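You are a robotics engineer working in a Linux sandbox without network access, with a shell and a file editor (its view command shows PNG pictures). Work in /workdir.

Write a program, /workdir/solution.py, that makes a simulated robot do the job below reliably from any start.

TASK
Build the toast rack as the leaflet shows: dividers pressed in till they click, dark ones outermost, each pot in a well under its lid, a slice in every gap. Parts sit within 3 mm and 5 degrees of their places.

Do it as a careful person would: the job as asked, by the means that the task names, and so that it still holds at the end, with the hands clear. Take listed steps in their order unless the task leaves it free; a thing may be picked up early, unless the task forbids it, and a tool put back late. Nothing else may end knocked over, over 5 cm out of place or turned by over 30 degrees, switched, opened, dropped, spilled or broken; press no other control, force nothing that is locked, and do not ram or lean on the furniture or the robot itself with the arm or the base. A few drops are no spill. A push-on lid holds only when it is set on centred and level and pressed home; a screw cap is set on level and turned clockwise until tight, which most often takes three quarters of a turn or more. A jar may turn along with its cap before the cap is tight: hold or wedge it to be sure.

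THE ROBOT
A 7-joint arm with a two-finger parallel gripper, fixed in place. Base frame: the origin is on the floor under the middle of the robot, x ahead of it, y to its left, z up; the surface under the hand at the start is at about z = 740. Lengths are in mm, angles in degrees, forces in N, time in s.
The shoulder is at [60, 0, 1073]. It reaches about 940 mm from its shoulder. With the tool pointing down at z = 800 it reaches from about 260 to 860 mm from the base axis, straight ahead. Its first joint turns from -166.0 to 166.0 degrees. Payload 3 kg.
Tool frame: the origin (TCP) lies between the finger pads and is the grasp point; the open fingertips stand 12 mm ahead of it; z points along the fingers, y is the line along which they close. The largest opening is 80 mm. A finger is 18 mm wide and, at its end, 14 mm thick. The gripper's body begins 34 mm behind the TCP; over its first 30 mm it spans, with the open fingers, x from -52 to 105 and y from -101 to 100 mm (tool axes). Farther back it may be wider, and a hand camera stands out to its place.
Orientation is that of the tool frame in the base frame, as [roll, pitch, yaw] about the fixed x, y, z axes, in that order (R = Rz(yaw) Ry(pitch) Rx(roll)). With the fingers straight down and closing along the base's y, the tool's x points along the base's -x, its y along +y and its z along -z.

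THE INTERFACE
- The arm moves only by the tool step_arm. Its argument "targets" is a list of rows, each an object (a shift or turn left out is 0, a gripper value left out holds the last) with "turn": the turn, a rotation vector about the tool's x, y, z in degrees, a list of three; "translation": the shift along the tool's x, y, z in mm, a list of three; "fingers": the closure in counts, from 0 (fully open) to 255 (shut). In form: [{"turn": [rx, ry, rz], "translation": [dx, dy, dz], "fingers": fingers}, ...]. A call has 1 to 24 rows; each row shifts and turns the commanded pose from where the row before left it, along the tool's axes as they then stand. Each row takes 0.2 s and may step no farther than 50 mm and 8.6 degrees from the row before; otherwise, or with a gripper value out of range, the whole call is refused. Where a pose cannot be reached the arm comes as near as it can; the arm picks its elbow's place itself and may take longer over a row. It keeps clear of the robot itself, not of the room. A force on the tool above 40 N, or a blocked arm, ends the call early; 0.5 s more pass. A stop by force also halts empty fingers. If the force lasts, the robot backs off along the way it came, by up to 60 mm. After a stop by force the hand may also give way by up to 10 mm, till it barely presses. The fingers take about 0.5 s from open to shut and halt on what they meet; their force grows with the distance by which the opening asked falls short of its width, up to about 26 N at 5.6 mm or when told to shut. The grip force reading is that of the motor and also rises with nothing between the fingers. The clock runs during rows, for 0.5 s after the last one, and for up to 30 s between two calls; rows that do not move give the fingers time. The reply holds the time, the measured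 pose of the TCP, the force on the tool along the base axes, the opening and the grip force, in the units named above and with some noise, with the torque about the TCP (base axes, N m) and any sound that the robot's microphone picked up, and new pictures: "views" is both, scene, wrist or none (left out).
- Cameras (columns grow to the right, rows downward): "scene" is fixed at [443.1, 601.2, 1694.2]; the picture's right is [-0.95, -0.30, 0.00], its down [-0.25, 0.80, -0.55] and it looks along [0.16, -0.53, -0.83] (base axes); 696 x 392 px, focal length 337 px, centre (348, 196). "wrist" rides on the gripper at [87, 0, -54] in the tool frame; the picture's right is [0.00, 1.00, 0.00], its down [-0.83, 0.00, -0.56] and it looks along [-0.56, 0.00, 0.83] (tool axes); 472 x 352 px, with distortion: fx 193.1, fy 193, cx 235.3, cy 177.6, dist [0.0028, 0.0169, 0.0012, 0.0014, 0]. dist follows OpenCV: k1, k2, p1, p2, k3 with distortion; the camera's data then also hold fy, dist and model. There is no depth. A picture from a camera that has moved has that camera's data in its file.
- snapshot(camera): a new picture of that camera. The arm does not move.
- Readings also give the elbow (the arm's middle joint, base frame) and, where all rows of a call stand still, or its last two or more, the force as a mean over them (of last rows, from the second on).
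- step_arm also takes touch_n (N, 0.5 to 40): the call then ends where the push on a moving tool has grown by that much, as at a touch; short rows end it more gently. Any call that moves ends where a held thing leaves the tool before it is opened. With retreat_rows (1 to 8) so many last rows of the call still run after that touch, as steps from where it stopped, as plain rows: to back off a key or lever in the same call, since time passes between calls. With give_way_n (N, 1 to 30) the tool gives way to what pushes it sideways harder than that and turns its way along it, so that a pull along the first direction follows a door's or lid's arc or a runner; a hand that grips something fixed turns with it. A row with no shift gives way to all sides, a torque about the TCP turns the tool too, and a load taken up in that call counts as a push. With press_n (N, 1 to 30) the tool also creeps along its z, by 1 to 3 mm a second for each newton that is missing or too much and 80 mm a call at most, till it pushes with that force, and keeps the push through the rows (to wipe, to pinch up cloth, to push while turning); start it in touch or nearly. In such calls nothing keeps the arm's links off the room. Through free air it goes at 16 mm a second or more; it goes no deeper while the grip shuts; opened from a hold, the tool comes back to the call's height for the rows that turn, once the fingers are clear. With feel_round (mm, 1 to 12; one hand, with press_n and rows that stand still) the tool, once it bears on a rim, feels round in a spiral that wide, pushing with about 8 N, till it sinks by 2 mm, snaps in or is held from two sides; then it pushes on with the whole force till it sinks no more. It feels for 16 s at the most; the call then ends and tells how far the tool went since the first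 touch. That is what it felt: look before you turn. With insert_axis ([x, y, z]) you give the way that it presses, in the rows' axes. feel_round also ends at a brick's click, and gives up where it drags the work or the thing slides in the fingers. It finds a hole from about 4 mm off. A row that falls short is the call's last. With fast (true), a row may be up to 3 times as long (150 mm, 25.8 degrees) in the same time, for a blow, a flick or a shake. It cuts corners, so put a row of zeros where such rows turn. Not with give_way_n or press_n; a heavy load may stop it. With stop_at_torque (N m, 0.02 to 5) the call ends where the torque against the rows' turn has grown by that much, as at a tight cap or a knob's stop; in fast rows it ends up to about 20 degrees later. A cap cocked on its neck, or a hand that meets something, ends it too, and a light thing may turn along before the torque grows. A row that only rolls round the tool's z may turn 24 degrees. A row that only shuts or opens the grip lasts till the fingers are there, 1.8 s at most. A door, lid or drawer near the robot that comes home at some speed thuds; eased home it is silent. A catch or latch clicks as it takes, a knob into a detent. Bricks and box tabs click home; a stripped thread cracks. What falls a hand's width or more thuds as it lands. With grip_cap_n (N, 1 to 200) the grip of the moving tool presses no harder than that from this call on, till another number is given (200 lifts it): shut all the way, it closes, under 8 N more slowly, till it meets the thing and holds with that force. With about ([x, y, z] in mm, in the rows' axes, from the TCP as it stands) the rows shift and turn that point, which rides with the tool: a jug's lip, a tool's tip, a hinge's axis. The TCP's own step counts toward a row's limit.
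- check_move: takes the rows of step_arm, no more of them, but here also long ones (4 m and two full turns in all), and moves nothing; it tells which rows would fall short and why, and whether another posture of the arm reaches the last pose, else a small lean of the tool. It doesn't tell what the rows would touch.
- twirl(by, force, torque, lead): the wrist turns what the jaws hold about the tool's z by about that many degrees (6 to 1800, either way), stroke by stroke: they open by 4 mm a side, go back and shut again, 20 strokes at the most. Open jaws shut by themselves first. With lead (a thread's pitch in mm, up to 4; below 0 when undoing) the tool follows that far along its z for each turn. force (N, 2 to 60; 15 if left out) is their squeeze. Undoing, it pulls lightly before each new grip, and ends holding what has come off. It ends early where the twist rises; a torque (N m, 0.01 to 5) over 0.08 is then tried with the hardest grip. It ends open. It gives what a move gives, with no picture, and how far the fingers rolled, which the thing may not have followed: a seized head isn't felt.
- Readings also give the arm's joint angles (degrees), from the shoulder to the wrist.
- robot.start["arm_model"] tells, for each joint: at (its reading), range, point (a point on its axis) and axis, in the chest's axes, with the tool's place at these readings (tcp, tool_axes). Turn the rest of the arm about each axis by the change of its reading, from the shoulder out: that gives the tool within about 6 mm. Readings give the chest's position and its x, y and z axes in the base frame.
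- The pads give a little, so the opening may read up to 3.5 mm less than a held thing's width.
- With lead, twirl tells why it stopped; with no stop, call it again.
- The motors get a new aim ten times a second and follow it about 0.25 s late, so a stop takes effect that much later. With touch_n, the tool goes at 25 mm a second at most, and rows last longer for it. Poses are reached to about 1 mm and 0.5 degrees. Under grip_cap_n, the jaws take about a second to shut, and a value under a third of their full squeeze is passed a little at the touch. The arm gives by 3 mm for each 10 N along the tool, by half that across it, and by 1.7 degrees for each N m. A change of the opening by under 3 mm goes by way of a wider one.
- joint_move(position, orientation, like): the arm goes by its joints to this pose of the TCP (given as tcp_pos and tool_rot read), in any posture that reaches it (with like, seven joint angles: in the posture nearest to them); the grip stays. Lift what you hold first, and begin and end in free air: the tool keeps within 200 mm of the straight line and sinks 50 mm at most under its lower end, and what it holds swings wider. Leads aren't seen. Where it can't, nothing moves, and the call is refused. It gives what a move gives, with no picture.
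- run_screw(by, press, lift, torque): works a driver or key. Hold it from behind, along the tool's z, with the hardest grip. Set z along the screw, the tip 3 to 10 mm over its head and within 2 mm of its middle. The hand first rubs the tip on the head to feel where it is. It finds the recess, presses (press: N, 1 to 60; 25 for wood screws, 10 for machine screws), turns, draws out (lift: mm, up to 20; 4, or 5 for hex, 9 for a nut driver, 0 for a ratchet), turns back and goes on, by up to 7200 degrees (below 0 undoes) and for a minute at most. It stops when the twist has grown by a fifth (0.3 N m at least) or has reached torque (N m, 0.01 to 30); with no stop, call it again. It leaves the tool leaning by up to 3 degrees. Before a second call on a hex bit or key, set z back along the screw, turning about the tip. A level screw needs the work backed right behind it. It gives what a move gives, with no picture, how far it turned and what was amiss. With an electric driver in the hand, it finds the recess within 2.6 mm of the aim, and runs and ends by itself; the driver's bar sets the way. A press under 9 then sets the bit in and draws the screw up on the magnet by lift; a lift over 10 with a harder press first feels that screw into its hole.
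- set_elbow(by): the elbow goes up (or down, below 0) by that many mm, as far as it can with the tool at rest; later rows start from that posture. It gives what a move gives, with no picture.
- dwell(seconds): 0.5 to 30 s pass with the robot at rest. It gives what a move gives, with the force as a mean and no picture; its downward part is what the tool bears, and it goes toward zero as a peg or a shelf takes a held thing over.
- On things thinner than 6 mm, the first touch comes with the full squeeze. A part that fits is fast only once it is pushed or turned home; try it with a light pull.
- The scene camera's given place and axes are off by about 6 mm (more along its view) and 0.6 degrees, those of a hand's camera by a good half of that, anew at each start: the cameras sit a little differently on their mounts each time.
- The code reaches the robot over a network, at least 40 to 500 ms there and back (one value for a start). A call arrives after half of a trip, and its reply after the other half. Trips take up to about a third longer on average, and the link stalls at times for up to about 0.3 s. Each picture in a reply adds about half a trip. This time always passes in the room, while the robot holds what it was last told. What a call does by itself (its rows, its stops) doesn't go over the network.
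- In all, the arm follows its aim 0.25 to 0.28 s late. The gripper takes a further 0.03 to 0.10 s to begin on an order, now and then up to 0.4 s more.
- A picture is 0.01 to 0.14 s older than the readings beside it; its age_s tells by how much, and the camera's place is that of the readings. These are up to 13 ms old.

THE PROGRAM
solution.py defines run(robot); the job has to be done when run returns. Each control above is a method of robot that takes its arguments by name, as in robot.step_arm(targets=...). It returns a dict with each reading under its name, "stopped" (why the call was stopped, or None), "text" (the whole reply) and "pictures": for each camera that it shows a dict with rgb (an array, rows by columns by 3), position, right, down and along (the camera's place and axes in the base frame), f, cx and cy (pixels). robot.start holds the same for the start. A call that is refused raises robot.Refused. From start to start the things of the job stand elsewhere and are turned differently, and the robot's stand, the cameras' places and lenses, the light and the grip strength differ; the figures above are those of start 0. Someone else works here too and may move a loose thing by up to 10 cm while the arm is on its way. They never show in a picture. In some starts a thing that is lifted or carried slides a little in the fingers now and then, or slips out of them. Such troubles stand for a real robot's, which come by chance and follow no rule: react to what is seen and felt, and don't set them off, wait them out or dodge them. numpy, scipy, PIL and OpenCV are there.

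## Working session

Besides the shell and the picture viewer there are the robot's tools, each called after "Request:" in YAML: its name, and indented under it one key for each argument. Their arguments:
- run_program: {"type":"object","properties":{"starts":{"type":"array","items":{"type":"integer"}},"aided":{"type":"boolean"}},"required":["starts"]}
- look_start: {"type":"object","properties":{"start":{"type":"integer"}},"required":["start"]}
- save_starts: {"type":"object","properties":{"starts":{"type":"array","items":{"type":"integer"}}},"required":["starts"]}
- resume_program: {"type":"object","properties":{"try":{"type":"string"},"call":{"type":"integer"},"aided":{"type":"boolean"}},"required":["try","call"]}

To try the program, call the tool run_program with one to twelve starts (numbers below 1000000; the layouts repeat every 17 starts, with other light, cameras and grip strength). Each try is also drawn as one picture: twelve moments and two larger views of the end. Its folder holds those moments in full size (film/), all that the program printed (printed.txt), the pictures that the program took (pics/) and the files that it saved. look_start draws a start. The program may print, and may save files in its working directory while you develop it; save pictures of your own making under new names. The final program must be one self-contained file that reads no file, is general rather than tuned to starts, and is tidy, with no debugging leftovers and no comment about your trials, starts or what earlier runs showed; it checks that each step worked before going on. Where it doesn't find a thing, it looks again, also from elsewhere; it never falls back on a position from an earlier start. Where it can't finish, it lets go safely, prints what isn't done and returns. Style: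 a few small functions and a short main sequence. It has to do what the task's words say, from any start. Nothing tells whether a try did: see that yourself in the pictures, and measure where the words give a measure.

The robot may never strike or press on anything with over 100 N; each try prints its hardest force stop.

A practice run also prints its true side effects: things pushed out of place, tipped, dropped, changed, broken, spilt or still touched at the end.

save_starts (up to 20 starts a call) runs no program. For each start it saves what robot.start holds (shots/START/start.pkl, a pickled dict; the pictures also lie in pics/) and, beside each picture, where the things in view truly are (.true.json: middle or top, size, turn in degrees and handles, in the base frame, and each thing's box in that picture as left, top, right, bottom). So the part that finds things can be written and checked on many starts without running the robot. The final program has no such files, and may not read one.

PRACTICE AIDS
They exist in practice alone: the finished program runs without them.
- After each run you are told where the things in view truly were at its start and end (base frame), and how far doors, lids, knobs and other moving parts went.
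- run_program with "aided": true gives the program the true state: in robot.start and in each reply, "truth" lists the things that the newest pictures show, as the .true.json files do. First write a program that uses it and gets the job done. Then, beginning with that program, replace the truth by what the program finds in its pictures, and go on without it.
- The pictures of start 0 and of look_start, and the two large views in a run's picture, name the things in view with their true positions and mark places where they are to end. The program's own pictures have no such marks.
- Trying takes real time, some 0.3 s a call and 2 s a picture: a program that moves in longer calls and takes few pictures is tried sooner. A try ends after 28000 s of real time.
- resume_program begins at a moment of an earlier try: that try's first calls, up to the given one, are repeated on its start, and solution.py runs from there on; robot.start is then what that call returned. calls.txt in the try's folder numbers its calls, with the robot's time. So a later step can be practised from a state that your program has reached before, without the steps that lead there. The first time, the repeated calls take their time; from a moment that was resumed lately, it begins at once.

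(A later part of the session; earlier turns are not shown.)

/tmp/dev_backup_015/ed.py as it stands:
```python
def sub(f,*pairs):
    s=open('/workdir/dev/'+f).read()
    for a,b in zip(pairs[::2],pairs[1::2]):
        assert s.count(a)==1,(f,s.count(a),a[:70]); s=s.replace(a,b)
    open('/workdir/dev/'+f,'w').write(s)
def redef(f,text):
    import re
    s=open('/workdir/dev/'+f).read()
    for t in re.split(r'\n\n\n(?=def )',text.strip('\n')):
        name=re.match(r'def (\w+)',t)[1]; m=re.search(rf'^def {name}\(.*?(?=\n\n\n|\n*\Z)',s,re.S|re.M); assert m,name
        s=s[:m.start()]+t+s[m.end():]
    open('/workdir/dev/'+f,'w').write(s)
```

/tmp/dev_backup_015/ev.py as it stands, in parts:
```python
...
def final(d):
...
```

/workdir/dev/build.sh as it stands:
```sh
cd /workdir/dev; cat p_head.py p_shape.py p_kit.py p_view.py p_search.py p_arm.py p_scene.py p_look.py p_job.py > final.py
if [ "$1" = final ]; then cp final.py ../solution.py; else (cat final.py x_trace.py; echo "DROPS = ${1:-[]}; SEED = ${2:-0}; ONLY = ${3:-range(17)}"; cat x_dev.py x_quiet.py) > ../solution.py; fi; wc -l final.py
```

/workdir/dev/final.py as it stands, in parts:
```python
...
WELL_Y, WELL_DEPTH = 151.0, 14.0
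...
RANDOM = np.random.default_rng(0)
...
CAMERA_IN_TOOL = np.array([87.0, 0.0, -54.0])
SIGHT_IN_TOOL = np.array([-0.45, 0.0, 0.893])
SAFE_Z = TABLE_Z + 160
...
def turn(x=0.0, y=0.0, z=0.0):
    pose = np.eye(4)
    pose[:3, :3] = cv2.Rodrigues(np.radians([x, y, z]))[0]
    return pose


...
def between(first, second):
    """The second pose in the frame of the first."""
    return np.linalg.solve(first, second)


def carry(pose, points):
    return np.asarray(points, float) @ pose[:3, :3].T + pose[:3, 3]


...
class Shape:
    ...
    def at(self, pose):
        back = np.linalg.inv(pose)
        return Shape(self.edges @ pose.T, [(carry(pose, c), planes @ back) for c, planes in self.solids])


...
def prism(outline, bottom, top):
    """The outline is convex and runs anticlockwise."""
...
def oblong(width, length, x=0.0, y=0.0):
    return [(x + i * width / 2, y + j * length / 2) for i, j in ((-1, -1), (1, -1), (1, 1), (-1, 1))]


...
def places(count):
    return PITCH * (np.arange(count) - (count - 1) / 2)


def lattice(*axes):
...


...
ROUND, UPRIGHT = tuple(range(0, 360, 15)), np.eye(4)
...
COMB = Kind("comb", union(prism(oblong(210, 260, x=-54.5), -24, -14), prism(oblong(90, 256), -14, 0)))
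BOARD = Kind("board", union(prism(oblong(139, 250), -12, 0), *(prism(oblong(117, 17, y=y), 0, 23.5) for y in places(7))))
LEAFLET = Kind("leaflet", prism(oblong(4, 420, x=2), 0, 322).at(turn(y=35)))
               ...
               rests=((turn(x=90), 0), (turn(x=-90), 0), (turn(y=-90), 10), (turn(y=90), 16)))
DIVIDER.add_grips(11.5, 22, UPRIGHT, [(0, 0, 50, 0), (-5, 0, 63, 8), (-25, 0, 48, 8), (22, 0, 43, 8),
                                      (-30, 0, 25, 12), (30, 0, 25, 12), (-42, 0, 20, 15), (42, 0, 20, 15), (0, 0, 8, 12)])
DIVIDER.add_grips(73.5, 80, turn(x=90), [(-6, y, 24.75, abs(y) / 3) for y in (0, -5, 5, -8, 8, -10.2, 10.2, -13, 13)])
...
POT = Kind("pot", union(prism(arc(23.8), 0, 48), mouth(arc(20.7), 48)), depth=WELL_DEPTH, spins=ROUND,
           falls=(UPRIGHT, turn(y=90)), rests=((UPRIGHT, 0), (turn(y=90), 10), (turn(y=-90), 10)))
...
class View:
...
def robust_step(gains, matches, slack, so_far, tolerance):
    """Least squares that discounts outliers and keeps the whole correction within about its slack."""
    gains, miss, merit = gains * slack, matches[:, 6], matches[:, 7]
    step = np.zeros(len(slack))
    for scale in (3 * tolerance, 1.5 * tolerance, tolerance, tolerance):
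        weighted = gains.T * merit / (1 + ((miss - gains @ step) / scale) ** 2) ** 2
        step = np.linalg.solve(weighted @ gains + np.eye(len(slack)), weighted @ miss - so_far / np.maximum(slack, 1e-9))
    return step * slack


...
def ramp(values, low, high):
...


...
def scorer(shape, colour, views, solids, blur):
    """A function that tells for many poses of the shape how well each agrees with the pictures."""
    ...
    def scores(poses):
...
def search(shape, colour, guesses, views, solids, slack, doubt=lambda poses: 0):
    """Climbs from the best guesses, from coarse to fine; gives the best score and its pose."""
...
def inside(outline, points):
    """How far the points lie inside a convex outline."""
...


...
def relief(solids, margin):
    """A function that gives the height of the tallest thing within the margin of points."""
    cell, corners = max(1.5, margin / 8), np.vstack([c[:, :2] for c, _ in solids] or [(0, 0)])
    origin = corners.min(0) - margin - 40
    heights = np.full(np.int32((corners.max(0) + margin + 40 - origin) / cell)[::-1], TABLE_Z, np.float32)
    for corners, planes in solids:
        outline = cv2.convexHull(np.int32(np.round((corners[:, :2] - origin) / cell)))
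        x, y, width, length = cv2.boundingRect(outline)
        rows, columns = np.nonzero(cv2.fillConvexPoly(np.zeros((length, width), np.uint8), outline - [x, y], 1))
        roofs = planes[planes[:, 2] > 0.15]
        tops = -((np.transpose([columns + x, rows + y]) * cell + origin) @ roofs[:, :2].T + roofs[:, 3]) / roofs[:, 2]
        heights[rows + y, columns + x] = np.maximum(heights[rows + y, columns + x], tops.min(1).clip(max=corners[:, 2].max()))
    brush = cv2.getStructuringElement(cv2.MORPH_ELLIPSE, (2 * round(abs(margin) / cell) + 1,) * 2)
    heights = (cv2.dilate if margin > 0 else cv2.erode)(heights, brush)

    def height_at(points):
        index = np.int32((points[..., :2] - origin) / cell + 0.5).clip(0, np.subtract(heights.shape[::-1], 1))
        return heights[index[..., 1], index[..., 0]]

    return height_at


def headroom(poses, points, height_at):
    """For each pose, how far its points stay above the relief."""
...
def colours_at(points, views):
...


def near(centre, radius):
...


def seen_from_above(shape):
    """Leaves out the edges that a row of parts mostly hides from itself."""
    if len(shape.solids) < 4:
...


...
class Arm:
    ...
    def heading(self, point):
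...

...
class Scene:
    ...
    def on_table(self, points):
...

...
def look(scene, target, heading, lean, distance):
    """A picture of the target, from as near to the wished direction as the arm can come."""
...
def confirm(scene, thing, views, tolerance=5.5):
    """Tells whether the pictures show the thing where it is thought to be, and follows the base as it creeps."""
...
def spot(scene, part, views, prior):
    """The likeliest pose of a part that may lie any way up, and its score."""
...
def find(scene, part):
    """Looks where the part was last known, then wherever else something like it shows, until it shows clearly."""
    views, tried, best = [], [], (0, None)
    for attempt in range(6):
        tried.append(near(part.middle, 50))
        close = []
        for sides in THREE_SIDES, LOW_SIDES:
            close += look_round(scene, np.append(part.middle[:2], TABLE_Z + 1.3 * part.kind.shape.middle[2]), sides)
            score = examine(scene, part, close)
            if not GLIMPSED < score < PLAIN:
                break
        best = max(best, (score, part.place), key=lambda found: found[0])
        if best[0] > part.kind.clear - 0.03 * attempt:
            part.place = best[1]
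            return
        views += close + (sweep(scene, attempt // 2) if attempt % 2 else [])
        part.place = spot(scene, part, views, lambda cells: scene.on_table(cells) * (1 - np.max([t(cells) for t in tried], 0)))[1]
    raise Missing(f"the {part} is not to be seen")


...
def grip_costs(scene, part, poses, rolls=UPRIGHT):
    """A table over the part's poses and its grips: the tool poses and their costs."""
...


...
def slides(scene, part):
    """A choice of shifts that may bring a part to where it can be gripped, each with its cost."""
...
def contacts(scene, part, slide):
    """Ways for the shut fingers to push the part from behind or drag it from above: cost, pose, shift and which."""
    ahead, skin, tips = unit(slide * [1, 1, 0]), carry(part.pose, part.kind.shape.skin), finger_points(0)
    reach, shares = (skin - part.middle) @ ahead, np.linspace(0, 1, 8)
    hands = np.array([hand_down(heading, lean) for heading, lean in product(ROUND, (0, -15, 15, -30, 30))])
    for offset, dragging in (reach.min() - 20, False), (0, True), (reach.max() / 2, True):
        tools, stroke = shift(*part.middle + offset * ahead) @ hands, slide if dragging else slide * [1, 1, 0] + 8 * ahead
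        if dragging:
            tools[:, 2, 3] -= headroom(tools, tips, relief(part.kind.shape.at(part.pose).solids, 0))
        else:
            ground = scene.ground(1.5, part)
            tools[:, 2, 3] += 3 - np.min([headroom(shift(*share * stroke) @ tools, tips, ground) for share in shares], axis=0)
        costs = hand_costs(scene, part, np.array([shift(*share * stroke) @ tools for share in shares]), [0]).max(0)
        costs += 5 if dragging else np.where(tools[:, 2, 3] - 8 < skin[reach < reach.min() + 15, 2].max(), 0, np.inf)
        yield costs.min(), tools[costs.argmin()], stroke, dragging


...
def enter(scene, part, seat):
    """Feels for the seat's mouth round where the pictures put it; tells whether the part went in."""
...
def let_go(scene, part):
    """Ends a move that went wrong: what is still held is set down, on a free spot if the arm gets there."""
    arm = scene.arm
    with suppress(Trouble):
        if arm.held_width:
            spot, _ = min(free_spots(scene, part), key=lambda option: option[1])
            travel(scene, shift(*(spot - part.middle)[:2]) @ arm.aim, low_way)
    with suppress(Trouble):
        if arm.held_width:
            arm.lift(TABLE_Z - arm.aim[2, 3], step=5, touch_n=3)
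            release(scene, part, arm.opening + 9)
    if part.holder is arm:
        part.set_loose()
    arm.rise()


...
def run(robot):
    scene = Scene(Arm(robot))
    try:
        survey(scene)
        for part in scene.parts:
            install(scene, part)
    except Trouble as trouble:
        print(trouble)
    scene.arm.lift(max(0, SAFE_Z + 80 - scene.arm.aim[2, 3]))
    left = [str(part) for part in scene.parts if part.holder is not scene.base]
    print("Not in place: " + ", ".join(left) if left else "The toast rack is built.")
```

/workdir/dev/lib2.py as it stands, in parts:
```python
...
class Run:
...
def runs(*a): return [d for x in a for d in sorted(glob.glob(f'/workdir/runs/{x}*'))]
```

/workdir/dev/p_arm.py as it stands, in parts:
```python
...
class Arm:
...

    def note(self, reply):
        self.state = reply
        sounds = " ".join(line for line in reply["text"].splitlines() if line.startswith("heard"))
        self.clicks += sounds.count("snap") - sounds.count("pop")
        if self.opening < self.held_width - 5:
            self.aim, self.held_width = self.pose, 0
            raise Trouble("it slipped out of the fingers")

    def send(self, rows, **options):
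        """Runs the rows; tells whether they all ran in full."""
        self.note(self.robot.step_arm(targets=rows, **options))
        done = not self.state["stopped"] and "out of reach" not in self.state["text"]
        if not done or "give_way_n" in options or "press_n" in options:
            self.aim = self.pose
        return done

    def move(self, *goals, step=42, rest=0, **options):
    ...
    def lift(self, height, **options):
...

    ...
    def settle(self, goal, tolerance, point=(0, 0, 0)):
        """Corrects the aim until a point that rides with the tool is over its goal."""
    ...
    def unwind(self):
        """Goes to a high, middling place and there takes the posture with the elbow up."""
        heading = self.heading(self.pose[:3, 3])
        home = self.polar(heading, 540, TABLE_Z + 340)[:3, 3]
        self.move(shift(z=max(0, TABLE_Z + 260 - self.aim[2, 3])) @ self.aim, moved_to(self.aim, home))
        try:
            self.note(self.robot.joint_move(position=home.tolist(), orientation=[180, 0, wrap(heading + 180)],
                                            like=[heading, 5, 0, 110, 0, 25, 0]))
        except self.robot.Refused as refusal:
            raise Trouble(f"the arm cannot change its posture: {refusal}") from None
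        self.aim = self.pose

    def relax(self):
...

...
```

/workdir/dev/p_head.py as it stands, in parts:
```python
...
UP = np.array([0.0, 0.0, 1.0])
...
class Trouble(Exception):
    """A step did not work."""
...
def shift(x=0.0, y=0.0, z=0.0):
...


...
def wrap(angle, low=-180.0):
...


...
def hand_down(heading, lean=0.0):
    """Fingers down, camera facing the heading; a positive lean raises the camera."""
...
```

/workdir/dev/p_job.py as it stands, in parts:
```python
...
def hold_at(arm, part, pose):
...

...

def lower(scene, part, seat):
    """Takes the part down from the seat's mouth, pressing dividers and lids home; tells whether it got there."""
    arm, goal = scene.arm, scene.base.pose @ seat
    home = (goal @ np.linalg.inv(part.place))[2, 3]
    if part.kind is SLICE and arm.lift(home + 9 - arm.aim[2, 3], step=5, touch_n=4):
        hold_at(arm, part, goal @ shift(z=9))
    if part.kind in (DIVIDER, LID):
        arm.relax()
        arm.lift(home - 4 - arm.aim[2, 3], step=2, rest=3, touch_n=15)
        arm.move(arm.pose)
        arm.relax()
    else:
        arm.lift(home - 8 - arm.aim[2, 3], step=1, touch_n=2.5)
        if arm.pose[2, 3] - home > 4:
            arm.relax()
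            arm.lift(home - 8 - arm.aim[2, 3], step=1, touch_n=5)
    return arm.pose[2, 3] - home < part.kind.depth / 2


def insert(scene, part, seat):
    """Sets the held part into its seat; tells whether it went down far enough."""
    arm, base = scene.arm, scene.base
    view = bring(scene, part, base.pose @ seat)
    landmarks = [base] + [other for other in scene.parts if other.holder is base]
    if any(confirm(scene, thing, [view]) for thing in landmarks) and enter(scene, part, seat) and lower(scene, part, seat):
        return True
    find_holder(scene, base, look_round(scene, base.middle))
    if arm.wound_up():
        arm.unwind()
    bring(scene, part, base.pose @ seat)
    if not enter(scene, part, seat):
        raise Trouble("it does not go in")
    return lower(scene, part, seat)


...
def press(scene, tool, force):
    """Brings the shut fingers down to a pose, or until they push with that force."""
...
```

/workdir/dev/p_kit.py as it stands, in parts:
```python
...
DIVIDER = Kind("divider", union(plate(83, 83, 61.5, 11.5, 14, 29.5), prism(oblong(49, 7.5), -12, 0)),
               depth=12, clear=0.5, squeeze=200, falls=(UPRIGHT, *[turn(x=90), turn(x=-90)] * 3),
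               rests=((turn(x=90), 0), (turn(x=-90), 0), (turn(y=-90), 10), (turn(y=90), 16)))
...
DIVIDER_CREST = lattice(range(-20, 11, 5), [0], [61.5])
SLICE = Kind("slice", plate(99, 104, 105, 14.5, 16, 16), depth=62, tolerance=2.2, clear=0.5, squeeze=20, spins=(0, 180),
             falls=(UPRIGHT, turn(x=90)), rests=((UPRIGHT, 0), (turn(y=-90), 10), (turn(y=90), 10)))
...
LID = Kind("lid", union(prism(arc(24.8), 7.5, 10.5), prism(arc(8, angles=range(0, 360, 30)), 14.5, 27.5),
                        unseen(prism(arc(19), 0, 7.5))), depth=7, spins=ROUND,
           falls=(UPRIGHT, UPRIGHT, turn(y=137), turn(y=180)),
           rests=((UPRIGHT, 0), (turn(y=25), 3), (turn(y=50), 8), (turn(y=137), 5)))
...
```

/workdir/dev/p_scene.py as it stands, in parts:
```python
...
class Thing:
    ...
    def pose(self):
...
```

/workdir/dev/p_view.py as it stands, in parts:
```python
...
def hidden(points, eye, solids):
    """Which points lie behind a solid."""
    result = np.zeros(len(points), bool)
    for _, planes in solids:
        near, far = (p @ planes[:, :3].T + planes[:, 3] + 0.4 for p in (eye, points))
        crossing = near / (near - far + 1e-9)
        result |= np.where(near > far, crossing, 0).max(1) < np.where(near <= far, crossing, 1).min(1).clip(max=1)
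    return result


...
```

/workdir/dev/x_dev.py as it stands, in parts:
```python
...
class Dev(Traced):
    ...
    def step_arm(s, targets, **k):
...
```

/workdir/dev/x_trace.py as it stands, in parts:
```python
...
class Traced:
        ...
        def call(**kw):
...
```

```bash
cd /workdir/dev && cat > e9.py <<'E'
from ed import *
sub('p_arm.py','''    def note(self, reply):
        self.state = reply
        sounds = " ".join(line for line in reply["text"].splitlines() if line.startswith("heard"))
''','''    def call(self, control, **arguments):
        """Works a control, keeps its readings, counts clicks and notices a lost part."""
        try:
            self.state = control(**arguments)
        except self.robot.Refused as refusal:
            self.aim = self.pose
            raise Trouble(f"the robot refuses: {refusal}") from None
        sounds = " ".join(line for line in self.state["text"].splitlines() if line.startswith("heard"))
''','self.note(self.robot.step_arm(targets=rows, **options))','self.call(self.robot.step_arm, targets=rows, **options)',
'''        try:
            self.note(self.robot.joint_move(position=home.tolist(), orientation=[180, 0, wrap(heading + 180)],
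                                            like=[heading, 5, 0, 110, 0, 25, 0]))
        except self.robot.Refused as refusal:
            raise Trouble(f"the arm cannot change its posture: {refusal}") from None
''','''        self.call(self.robot.joint_move, position=home.tolist(), orientation=[180, 0, wrap(heading + 180)],
                  like=[heading, 5, 0, 110, 0, 25, 0])
''')
sub('p_view.py','''        near, far = (p @ planes[:, :3].T + planes[:, 3] + 0.4 for p in (eye, points))
        crossing = near / (near - far + 1e-9)
        result |= np.where(near > far, crossing, 0).max(1) < np.where(near <= far, crossing, 1).min(1).clip(max=1)
''','''        start, end = (p @ planes[:, :3].T + planes[:, 3] + 0.4 for p in (eye, points))
        crossing = start / (start - end + 1e-9)
        result |= np.where(start > end, crossing, 0).max(1) < np.where(start <= end, crossing, 1).min(1).clip(max=1)
''')
redef('p_job.py','''
def lower(scene, part, seat):
    """Takes the part down from the seat's mouth, pressing dividers and lids home; tells whether it got there."""
    arm, goal = scene.arm, scene.base.pose @ seat
    tool = goal @ np.linalg.inv(part.place)
    home = tool[2, 3]
    if part.kind is SLICE and arm.lift(home + 9 - arm.aim[2, 3], step=5, touch_n=4):
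        hold_at(arm, part, goal @ shift(z=9))
    if part.kind in (DIVIDER, LID):
        arm.relax()
        arm.lift(home - 4 - arm.aim[2, 3], step=2, rest=3, touch_n=15)
        arm.move(arm.pose)
        arm.relax()
    else:
        arm.lift(home - 8 - arm.aim[2, 3], step=1, touch_n=2.5)
        if arm.pose[2, 3] - home > 4:
            arm.relax()
            arm.lift(home - 8 - arm.aim[2, 3], step=1, touch_n=5)
    short = arm.pose[2, 3] - home
    if part.kind is LID:
        arm.settle(shift(z=short) @ tool, 0.8, part.place[:3, 3])
    return short < part.kind.depth / 2


def click_home(scene):
    """Presses the dividers in the base, the newest first, until a click has been heard for each."""
    seated = [divider for divider in scene.dividers if divider.holder is scene.base]
    for divider in reversed(seated):
        if scene.arm.clicks < len(seated):
            press(scene, divider.pose @ shift(*DIVIDER_CREST.mean(0) - 8 * UP) @ hand_down(0), 18)
    if scene.arm.clicks < len(seated):
        print("The dividers are pressed down, but one click was not heard.")
    scene.arm.clicks = len(seated)
''')
E
python3 e9.py; grep -n "\.note\b" x_*.py lib2.py; bash build.sh final; awk 'length>120 {print FILENAME": "$0}' p_head.py p_shape.py p_kit.py p_view.py p_search.py p_arm.py p_scene.py p_look.py p_job.py
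```

```text
1400 final.py
p_kit.py: BOARD = Kind("board", union(prism(oblong(139, 250), -12, 0), *(prism(oblong(117, 17, y=y), 0, 23.5) for y in places(7))))
p_kit.py:                                       (-30, 0, 25, 12), (30, 0, 25, 12), (-42, 0, 20, 15), (42, 0, 20, 15), (0, 0, 8, 12)])
p_kit.py: POT.add_grips(48, 68, UPRIGHT, [(0, 0, 45, 0), (0, 0, 36, 4), (0, 0, 24, 5), (0, 0, 10, 5), (8, 0, 36, 7), (8, 0, 20, 7)])
p_view.py:         step = np.linalg.solve(weighted @ gains + np.eye(len(slack)), weighted @ miss - so_far / np.maximum(slack, 1e-9))
p_search.py:     light = ramp(sunny - 1.45 * warm, -0.025, 0.025) * ramp(sunny, 0.12, 0.2) * ramp(sunny, 0.7, 0.5) * ramp(red, 0.3, 0.45)
p_search.py:     grain = np.dstack([(dx * dx - dy * dy).sum(2), (2 * dx * dy).sum(2)]) / ((dx * dx + dy * dy).sum(2) + 0.006)[..., None]
p_search.py:             total += np.bincount(pose, cos * (nx * nx - ny * ny) + sin * 2 * nx * ny + inward + 0.5 * filled, len(poses))
p_search.py:         heights[rows + y, columns + x] = np.maximum(heights[rows + y, columns + x], tops.min(1).clip(max=corners[:, 2].max()))
p_scene.py:         self.pots = [Thing(POT, colour, seat=shift(0, y, -WELL_DEPTH)) for colour, y in (("jam", WELL_Y), ("honey", -WELL_Y))]
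p_look.py:     poses = np.array([shift(*target) @ hand_down(heading + h, lean + l) @ shift(*-CAMERA_IN_TOOL - (distance + d) * SIGHT_IN_TOOL)
p_look.py:     return scorer(seen_from_above(shape), thing.colour, views, solids, 1)(fitted[None])[0], fitted @ between(centre, pose)
p_look.py:     slips = np.array([shift(x, y) @ turn(z=z) for x, y, z in lattice((-8, 0, 8), places(5), (0,) if holder.known else (0, 180))])
p_look.py:     twins = [pose @ shift(*shape.middle) @ turn(y=y) @ turn(z=z) @ shift(*-shape.middle) for y in ROUND for z in (0, 180)]
p_look.py:         part.place = spot(scene, part, views, lambda cells: scene.on_table(cells) * (1 - np.max([t(cells) for t in tried], 0)))[1]
p_look.py:         close = [view for top in tops for view in look(scene, top, scene.arm.heading(row.pose[:3, 3]), 15, 200)] or views
p_look.py:     for group, offsets in (scene.dividers[:5], places(5)), (scene.dividers[5:], places(7)[::6]), (scene.slices, places(6)):
p_look.py:     for divider in sorted(scene.dividers, key=lambda part: np.median(colours_at(carry(part.pose, DIVIDER_CREST), close)))[:2]:
p_job.py:     poses = np.array([shift(*spot) @ turn(z=z) @ rest @ shift(*-part.kind.shape.middle) for (spot, _), z, (rest, _) in options])
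p_job.py:     slants = [np.degrees(np.arccos(-grip.pose[2, 2])) * 0.4 if grip.width == kind.grips[0].width else np.inf for grip in kind.grips]
p_job.py:     costs = (3 * (climbs.max(0) - climbs[0]) + np.linalg.norm(steps, axis=1) / 30 + 8 * (np.ptp(below(tracks[-1]), axis=1) > 1)
p_job.py:              + grip_costs(scene, part, ends)[1].min(1).clip(max=25) + 50 * ramp(inside(scene.table, tracks[-1]).min(1), 60, 0))
p_job.py:         tools, stroke = shift(*part.middle + offset * ahead) @ hands, slide if dragging else slide * [1, 1, 0] + 8 * ahead
p_job.py:             tools[:, 2, 3] += 3 - np.min([headroom(shift(*share * stroke) @ tools, tips, ground) for share in shares], axis=0)
p_job.py:     """Corrects the part's place in the hand if the picture shows that it has slid. A plate's height is left to touch."""
p_job.py:     if any(confirm(scene, thing, [view]) for thing in landmarks) and enter(scene, part, seat) and lower(scene, part, seat):
p_job.py:     cost, tool, slide, dragging = min(((cost + effort + RANDOM.uniform(0, 6), *contact) for cost, slide in slides(scene, part)
p_job.py:                                        for effort, *contact in contacts(scene, part, slide)), key=lambda option: option[0])
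```

```bash
cd /workdir/dev && cat > e10.py <<'E'
from ed import *
sub('p_kit.py',
'''prism(oblong(139, 250), -12, 0), *(prism''','''prism(oblong(139, 250), -12, 0),
                            *(prism''',
'''[(0, 0, 50, 0), (-5, 0, 63, 8), (-25, 0, 48, 8), (22, 0, 43, 8),
                                      (-30, 0, 25, 12), (30,''','''[(0, 0, 50, 0), (-5, 0, 63, 8), (-25, 0, 48, 8), (22, 0, 43, 8), (-30, 0, 25, 12),
                                      (30,''',
'''(0, 0, 10, 5), (8, 0, 36, 7)''','''(0, 0, 10, 5),
                                (8, 0, 36, 7)''')
sub('p_view.py',
'''    step = np.zeros(len(slack))
''','''    step, used = np.zeros(len(slack)), so_far / np.maximum(slack, 1e-9)
''','weighted @ miss - so_far / np.maximum(slack, 1e-9))','weighted @ miss - used)')
sub('p_search.py',
'''    light = ramp(sunny - 1.45 * warm, -0.025, 0.025) * ramp(sunny, 0.12, 0.2) * ramp(sunny, 0.7, 0.5) * ramp(red, 0.3, 0.45)
''','''    light = (ramp(sunny - 1.45 * warm, -0.025, 0.025) * ramp(sunny, 0.12, 0.2) * ramp(sunny, 0.7, 0.5)
             * ramp(red, 0.3, 0.45))
''',
'''    grain = np.dstack([(dx * dx - dy * dy).sum(2), (2 * dx * dy).sum(2)]) / ((dx * dx + dy * dy).sum(2) + 0.006)[..., None]
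''','''    contrast = (dx * dx + dy * dy).sum(2, keepdims=True) + 0.006
    grain = np.dstack([(dx * dx - dy * dy).sum(2), (2 * dx * dy).sum(2)]) / contrast
''',
'''            total += np.bincount(pose, cos * (nx * nx - ny * ny) + sin * 2 * nx * ny + inward + 0.5 * filled, len(poses))
''','''            aligned = cos * (nx * nx - ny * ny) + sin * 2 * nx * ny
            total += np.bincount(pose, aligned + inward + 0.5 * filled, len(poses))
''',
'''        roofs = planes[planes[:, 2] > 0.15]
        tops = -((np.transpose([columns + x, rows + y]) * cell + origin) @ roofs[:, :2].T + roofs[:, 3]) / roofs[:, 2]
        heights[rows + y, columns + x] = np.maximum(heights[rows + y, columns + x], tops.min(1).clip(max=corners[:, 2].max()))
''','''        rows, columns, roofs = rows + y, columns + x, planes[planes[:, 2] > 0.15]
        tops = -((np.transpose([columns, rows]) * cell + origin) @ roofs[:, :2].T + roofs[:, 3]) / roofs[:, 2]
        heights[rows, columns] = np.maximum(heights[rows, columns], tops.min(1).clip(max=corners[:, 2].max()))
''')
sub('p_scene.py','''seat=shift(0, y, -WELL_DEPTH)) for colour''','''seat=shift(0, y, -WELL_DEPTH))
                     for colour''')
sub('p_look.py',
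'''    poses = np.array([shift(*target) @ hand_down(heading + h, lean + l) @ shift(*-CAMERA_IN_TOOL - (distance + d) * SIGHT_IN_TOOL)
                      for h, l, d in changes])
''','''    poses = np.array([shift(*target) @ hand_down(*angles) @ shift(*-CAMERA_IN_TOOL - away * SIGHT_IN_TOOL)
                      for *angles, away in changes + [heading, lean, distance]])
''',
'''    return scorer(seen_from_above(shape), thing.colour, views, solids, 1)(fitted[None])[0], fitted @ between(centre, pose)
''','''    scores = scorer(seen_from_above(shape), thing.colour, views, solids, 1)
    return scores(fitted[None])[0], fitted @ between(centre, pose)
''',
'''    slips = np.array([shift(x, y) @ turn(z=z) for x, y, z in lattice((-8, 0, 8), places(5), (0,) if holder.known else (0, 180))])
''','''    spins = (0,) if holder.known else (0, 180)
    slips = np.array([shift(x, y) @ turn(z=z) for x, y, z in lattice((-8, 0, 8), places(5), spins)])
''',
'''@ shift(*-shape.middle) for y in ROUND for z in (0, 180)]''','''@ shift(*-shape.middle)
             for y, z in product(ROUND, (0, 180))]''',
'''    views, tried, best = [], [], (0, None)
''','''    views, tried, best = [], [], (0, None)

    def untried(cells):
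        return scene.on_table(cells) * (1 - np.max([place(cells) for place in tried], 0))

''',
'''lambda cells: scene.on_table(cells) * (1 - np.max([t(cells) for t in tried], 0)))[1]''','untried)[1]',
'''        close = [view for top in tops for view in look(scene, top, scene.arm.heading(row.pose[:3, 3]), 15, 200)] or views
''','''        heading = scene.arm.heading(row.pose[:3, 3])
        close = [view for top in tops for view in look(scene, top, heading, 15, 200)] or views
''',
'''    for group, offsets in (scene.dividers[:5], places(5)), (scene.dividers[5:], places(7)[::6]), (scene.slices, places(6)):
''','''    light, dark = scene.dividers[:5], scene.dividers[5:]
    for group, offsets in (light, places(5)), (dark, places(7)[::6]), (scene.slices, places(6)):
''',
'''    for divider in sorted(scene.dividers, key=lambda part: np.median(colours_at(carry(part.pose, DIVIDER_CREST), close)))[:2]:
''','''    scene.dividers.sort(key=lambda part: np.median(colours_at(carry(part.pose, DIVIDER_CREST), close)))
    for divider in scene.dividers[:2]:
''')
sub('p_job.py',
'''@ shift(*-part.kind.shape.middle) for (spot, _), z, (rest, _) in options])''','''@ shift(*-part.kind.shape.middle)
                      for (place, _), z, (rest, _) in options])''','np.array([shift(*spot) @ turn','np.array([shift(*place) @ turn',
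'''            spot, _ = min(free_spots''','''            place, _ = min(free_spots''','shift(*(spot - part.middle)','shift(*(place - part.middle)',
'''else np.inf for grip in kind.grips]''','''else np.inf
              for grip in kind.grips]''',
'''    costs = (3 * (climbs.max(0) - climbs[0]) + np.linalg.norm(steps, axis=1) / 30 + 8 * (np.ptp(below(tracks[-1]), axis=1) > 1)
             + grip_costs(scene, part, ends)[1].min(1).clip(max=25) + 50 * ramp(inside(scene.table, tracks[-1]).min(1), 60, 0))
''','''    uneven, brink = np.ptp(below(tracks[-1]), axis=1) > 1, ramp(inside(scene.table, tracks[-1]).min(1), 60, 0)
    costs = (3 * (climbs.max(0) - climbs[0]) + np.linalg.norm(steps, axis=1) / 30 + 8 * uneven + 50 * brink
             + grip_costs(scene, part, ends)[1].min(1).clip(max=25))
''',
'''        tools, stroke = shift(*part.middle + offset * ahead) @ hands, slide if dragging else slide * [1, 1, 0] + 8 * ahead
''','''        tools = shift(*part.middle + offset * ahead) @ hands
        stroke = slide if dragging else slide * [1, 1, 0] + 8 * ahead
        track = np.array([[shift(*share * stroke)] for share in np.linspace(0, 1, 8)])
''','''    reach, shares = (skin - part.middle) @ ahead, np.linspace(0, 1, 8)
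''','''    reach = (skin - part.middle) @ ahead
''','[headroom(shift(*share * stroke) @ tools, tips, ground) for share in shares]','[headroom(stage, tips, ground) for stage in track @ tools]',
'np.array([shift(*share * stroke) @ tools for share in shares])','track @ tools',
'''if the picture shows that it has slid. A plate's height is left to touch."""''','''if it is seen to have slid. A plate's height is left to touch."""''',
'''    if any(confirm(scene, thing, [view]) for thing in landmarks) and enter(scene, part, seat) and lower(scene, part, seat):
''','''    unmoved = any(confirm(scene, thing, [view]) for thing in landmarks)
    if unmoved and enter(scene, part, seat) and lower(scene, part, seat):
''',
'''    cost, tool, slide, dragging = min(((cost + effort + RANDOM.uniform(0, 6), *contact) for cost, slide in slides(scene, part)
                                       for effort, *contact in contacts(scene, part, slide)), key=lambda option: option[0])
''','''    options = [(cost + effort + RANDOM.uniform(0, 6), *contact)
               for cost, slide in slides(scene, part) for effort, *contact in contacts(scene, part, slide)]
    cost, tool, slide, dragging = min(options, key=lambda option: option[0])
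''',
'''    scene.arm.lift(max(0, SAFE_Z + 80 - scene.arm.aim[2, 3]))
''','''    with suppress(Trouble):
        scene.arm.lift(max(0, SAFE_Z + 80 - scene.arm.aim[2, 3]))
''')
E
python3 e10.py; bash build.sh final; awk 'length>120' final.py; cat > unused.py <<'E'
import ast,re,collections
s=open('/workdir/dev/final.py').read(); t=ast.parse(s)
words=collections.Counter(re.findall(r'\w+',s))
for n in ast.walk(t):
    if isinstance(n,(ast.FunctionDef,ast.ClassDef)) and words[n.name]<2: print('unused def',n.name)
    if isinstance(n,ast.FunctionDef):
        st={x.id for x in ast.walk(n) if isinstance(x,ast.Name) and isinstance(x.ctx,ast.Store)}|{a.arg for a in n.args.args}
        ld={x.id for x in ast.walk(n) if isinstance(x,ast.Name) and isinstance(x.ctx,ast.Load)}
        if st-ld-{'_','self'}: print(n.name,st-ld)
for n in t.body:
    if isinstance(n,ast.Assign):
        for x in ast.walk(n):
            if isinstance(x,ast.Name) and isinstance(x.ctx,ast.Store) and words[x.id]<2: print('unused',x.id)
import builtins,importlib.util,symtable
g={}; exec(compile(s,'f','exec'),g)
def walk(tb):
    for y in tb.get_symbols():
        if y.is_global() and y.get_name() not in g and not hasattr(builtins,y.get_name()): print('undefined',tb.get_name(),y.get_name())
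    for c in tb.get_children(): walk(c)
walk(symtable.symtable(s,'f','exec'))
print(max((n.end_lineno-n.lineno+1,n.name) for n in ast.walk(t) if isinstance(n,ast.FunctionDef)))
E
python3 unused.py; cat lib2.py | head -40
```

```text
1424 final.py
unused def __str__
undefined top y
(27, 'scorer')
import tools, pickle, glob, time, os, sys
from tools import runlog, load, montage, label
for f in ('p_head','p_shape','p_kit','p_view','p_search','p_arm','p_scene','p_look','p_job'):
    exec(compile(open(f'/workdir/dev/{f}.py').read(),f+'.py','exec'))
cv2.setNumThreads(1); np.set_printoptions(suppress=True,linewidth=200)
def draw(v,shapes,solids=[],s=2,crop=None):
    im=cv2.resize(np.uint8((v.rgb*(0.6+0.4*v.clear[...,None])*1.2).clip(0,255)),None,fx=s,fy=s,interpolation=cv2.INTER_CUBIC)
    for sh,c in zip(shapes,[(0,255,255),(255,0,255),(0,255,0),(255,255,0),(80,80,255)]*9):
        for p in v.pixels(visible_edges(sh,v,solids)[:,0,:3]): cv2.circle(im,tuple(np.int32(((p+.5)*s-.5)*16)),12,c,-1,cv2.LINE_AA,4)
    if crop:
        c=(v.pixels(shapes[0].points.mean(0))+.5)*s; im=cv2.getRectSubPix(im,(crop,crop) if np.isscalar(crop) else crop,(float(round(c[0])),float(round(c[1]))))
    return im
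def tilt(P): return np.degrees(np.arccos(np.clip(P[2,2],-1,1)))
class Run:
    def __init__(s,name):
        s.d=name if name[0]=='/' else sorted(glob.glob(f'/workdir/runs/{name}*'))[0]; s.name=os.path.basename(s.d); s.L=runlog(s.d); s.E=pickle.load(open(s.d+'/ev.pkl','rb'))
    def view(s,n,sc):
        l=s.L[n]; pic=load(l['file']); v=View(pic,(l['tool'] if abs(sc.mount[0,3])>40 else camera_pose(pic))@sc.mount,l['tool'],l['opening'],sc.white); v.n=n; return v
    def at(s,n):
        e=s.E[n]; sc=Scene.__new__(Scene); a=sc.arm=Arm.__new__(Arm); vars(a).update(e['arm'])
        for k in('mount','white','table','heading'): setattr(sc,k,e[k])
        K={k.name:k for k in(BASE,COMB,BOARD,LEAFLET,DIVIDER,SLICE,POT,LID)}
        T=[Thing(K[t['kind']],t['colour'],t['place'],None,t['seat'],t.get('trail',())) for t in e['things']]; sc.base,sc.leaflet,sc.comb,sc.board=T[:4]
        for t,x in zip(T,e['things']): t.holder=x['holder'] and getattr(sc,x['holder'])
        sc.dividers,sc.pots,sc.lids,sc.slices=T[4:11],T[11:13],T[13:15],T[15:]
        p=getattr(sc,e['part']) if isinstance(e['part'],str) else sc.parts[e['part']]
        return sc,p,[s.view(i,sc) for i in e['views']]
    def true(s,p,V,c=None):
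        name={'divider': 'end divider' if p.colour == 'dark' else 'rack divider', 'slice': 'toast slice', 'pot': p.colour + ' pot', 'lid': p.colour + ' pot lid', 'base': 'marble base'}[p.kind.name]
        T=[t for v in V for t in s.L[v.n]['truth'] if t['name']==name]
        return min(T,key=lambda t:np.linalg.norm(t['centre']-(p.middle if c is None else c))) if T else None
def runs(*a): return [d for x in a for d in sorted(glob.glob(f'/workdir/runs/{x}*'))]
```

```bash
cd /workdir/dev && cat > reg.py <<'E'
import lib2,re,sys,types
from lib2 import *
def mod(f):
    m=types.ModuleType(f[:-3]); sys.modules[m.__name__]=m; exec(compile(open(f).read(),f,'exec'),m.__dict__)
    for k in 'BASE COMB BOARD LEAFLET DIVIDER SLICE POT LID ROUND'.split(): setattr(m,k,getattr(lib2,k))
    return m
A,B=mod('final_019.py'),mod('final.py')
done=0
for d in runs('017','018'):
    for l in open(d+'/out.txt'):
        m=re.search(r'#(\d+) examine',l)
        if m: last=int(m[1])
        m=re.search(r'#(\d+) dislodge',l)
        if m and done<3:
            R=Run(d); out=[]
            for M in A,B:
                sc,p,V=R.at(int(m[1])); M.RANDOM=np.random.default_rng(1)
                o=[np.r_[c,e,t.ravel(),s,dr] for c,sl in M.slides(sc,p)[:3] for e,t,s,dr in M.contacts(sc,p,sl)]
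                got=[]; M.travel=lambda s,g:got.append(g); sc.picture=lambda:0; M.look(sc,p.middle,12.3,5,210); o.append(got[0].ravel())
                sc,p,V=R.at(last); s,P=M.spot(sc,p,V,M.near(p.middle,110)); o.append(np.r_[s,P.ravel()])
                out.append(np.nan_to_num(np.concatenate(o),posinf=1e9))
            print(R.name,abs(out[0]-out[1]).max()); done+=1
E
python3 reg.py
```

```text
017_start27 0.0
017_start36 0.0
017_start36 0.0
```

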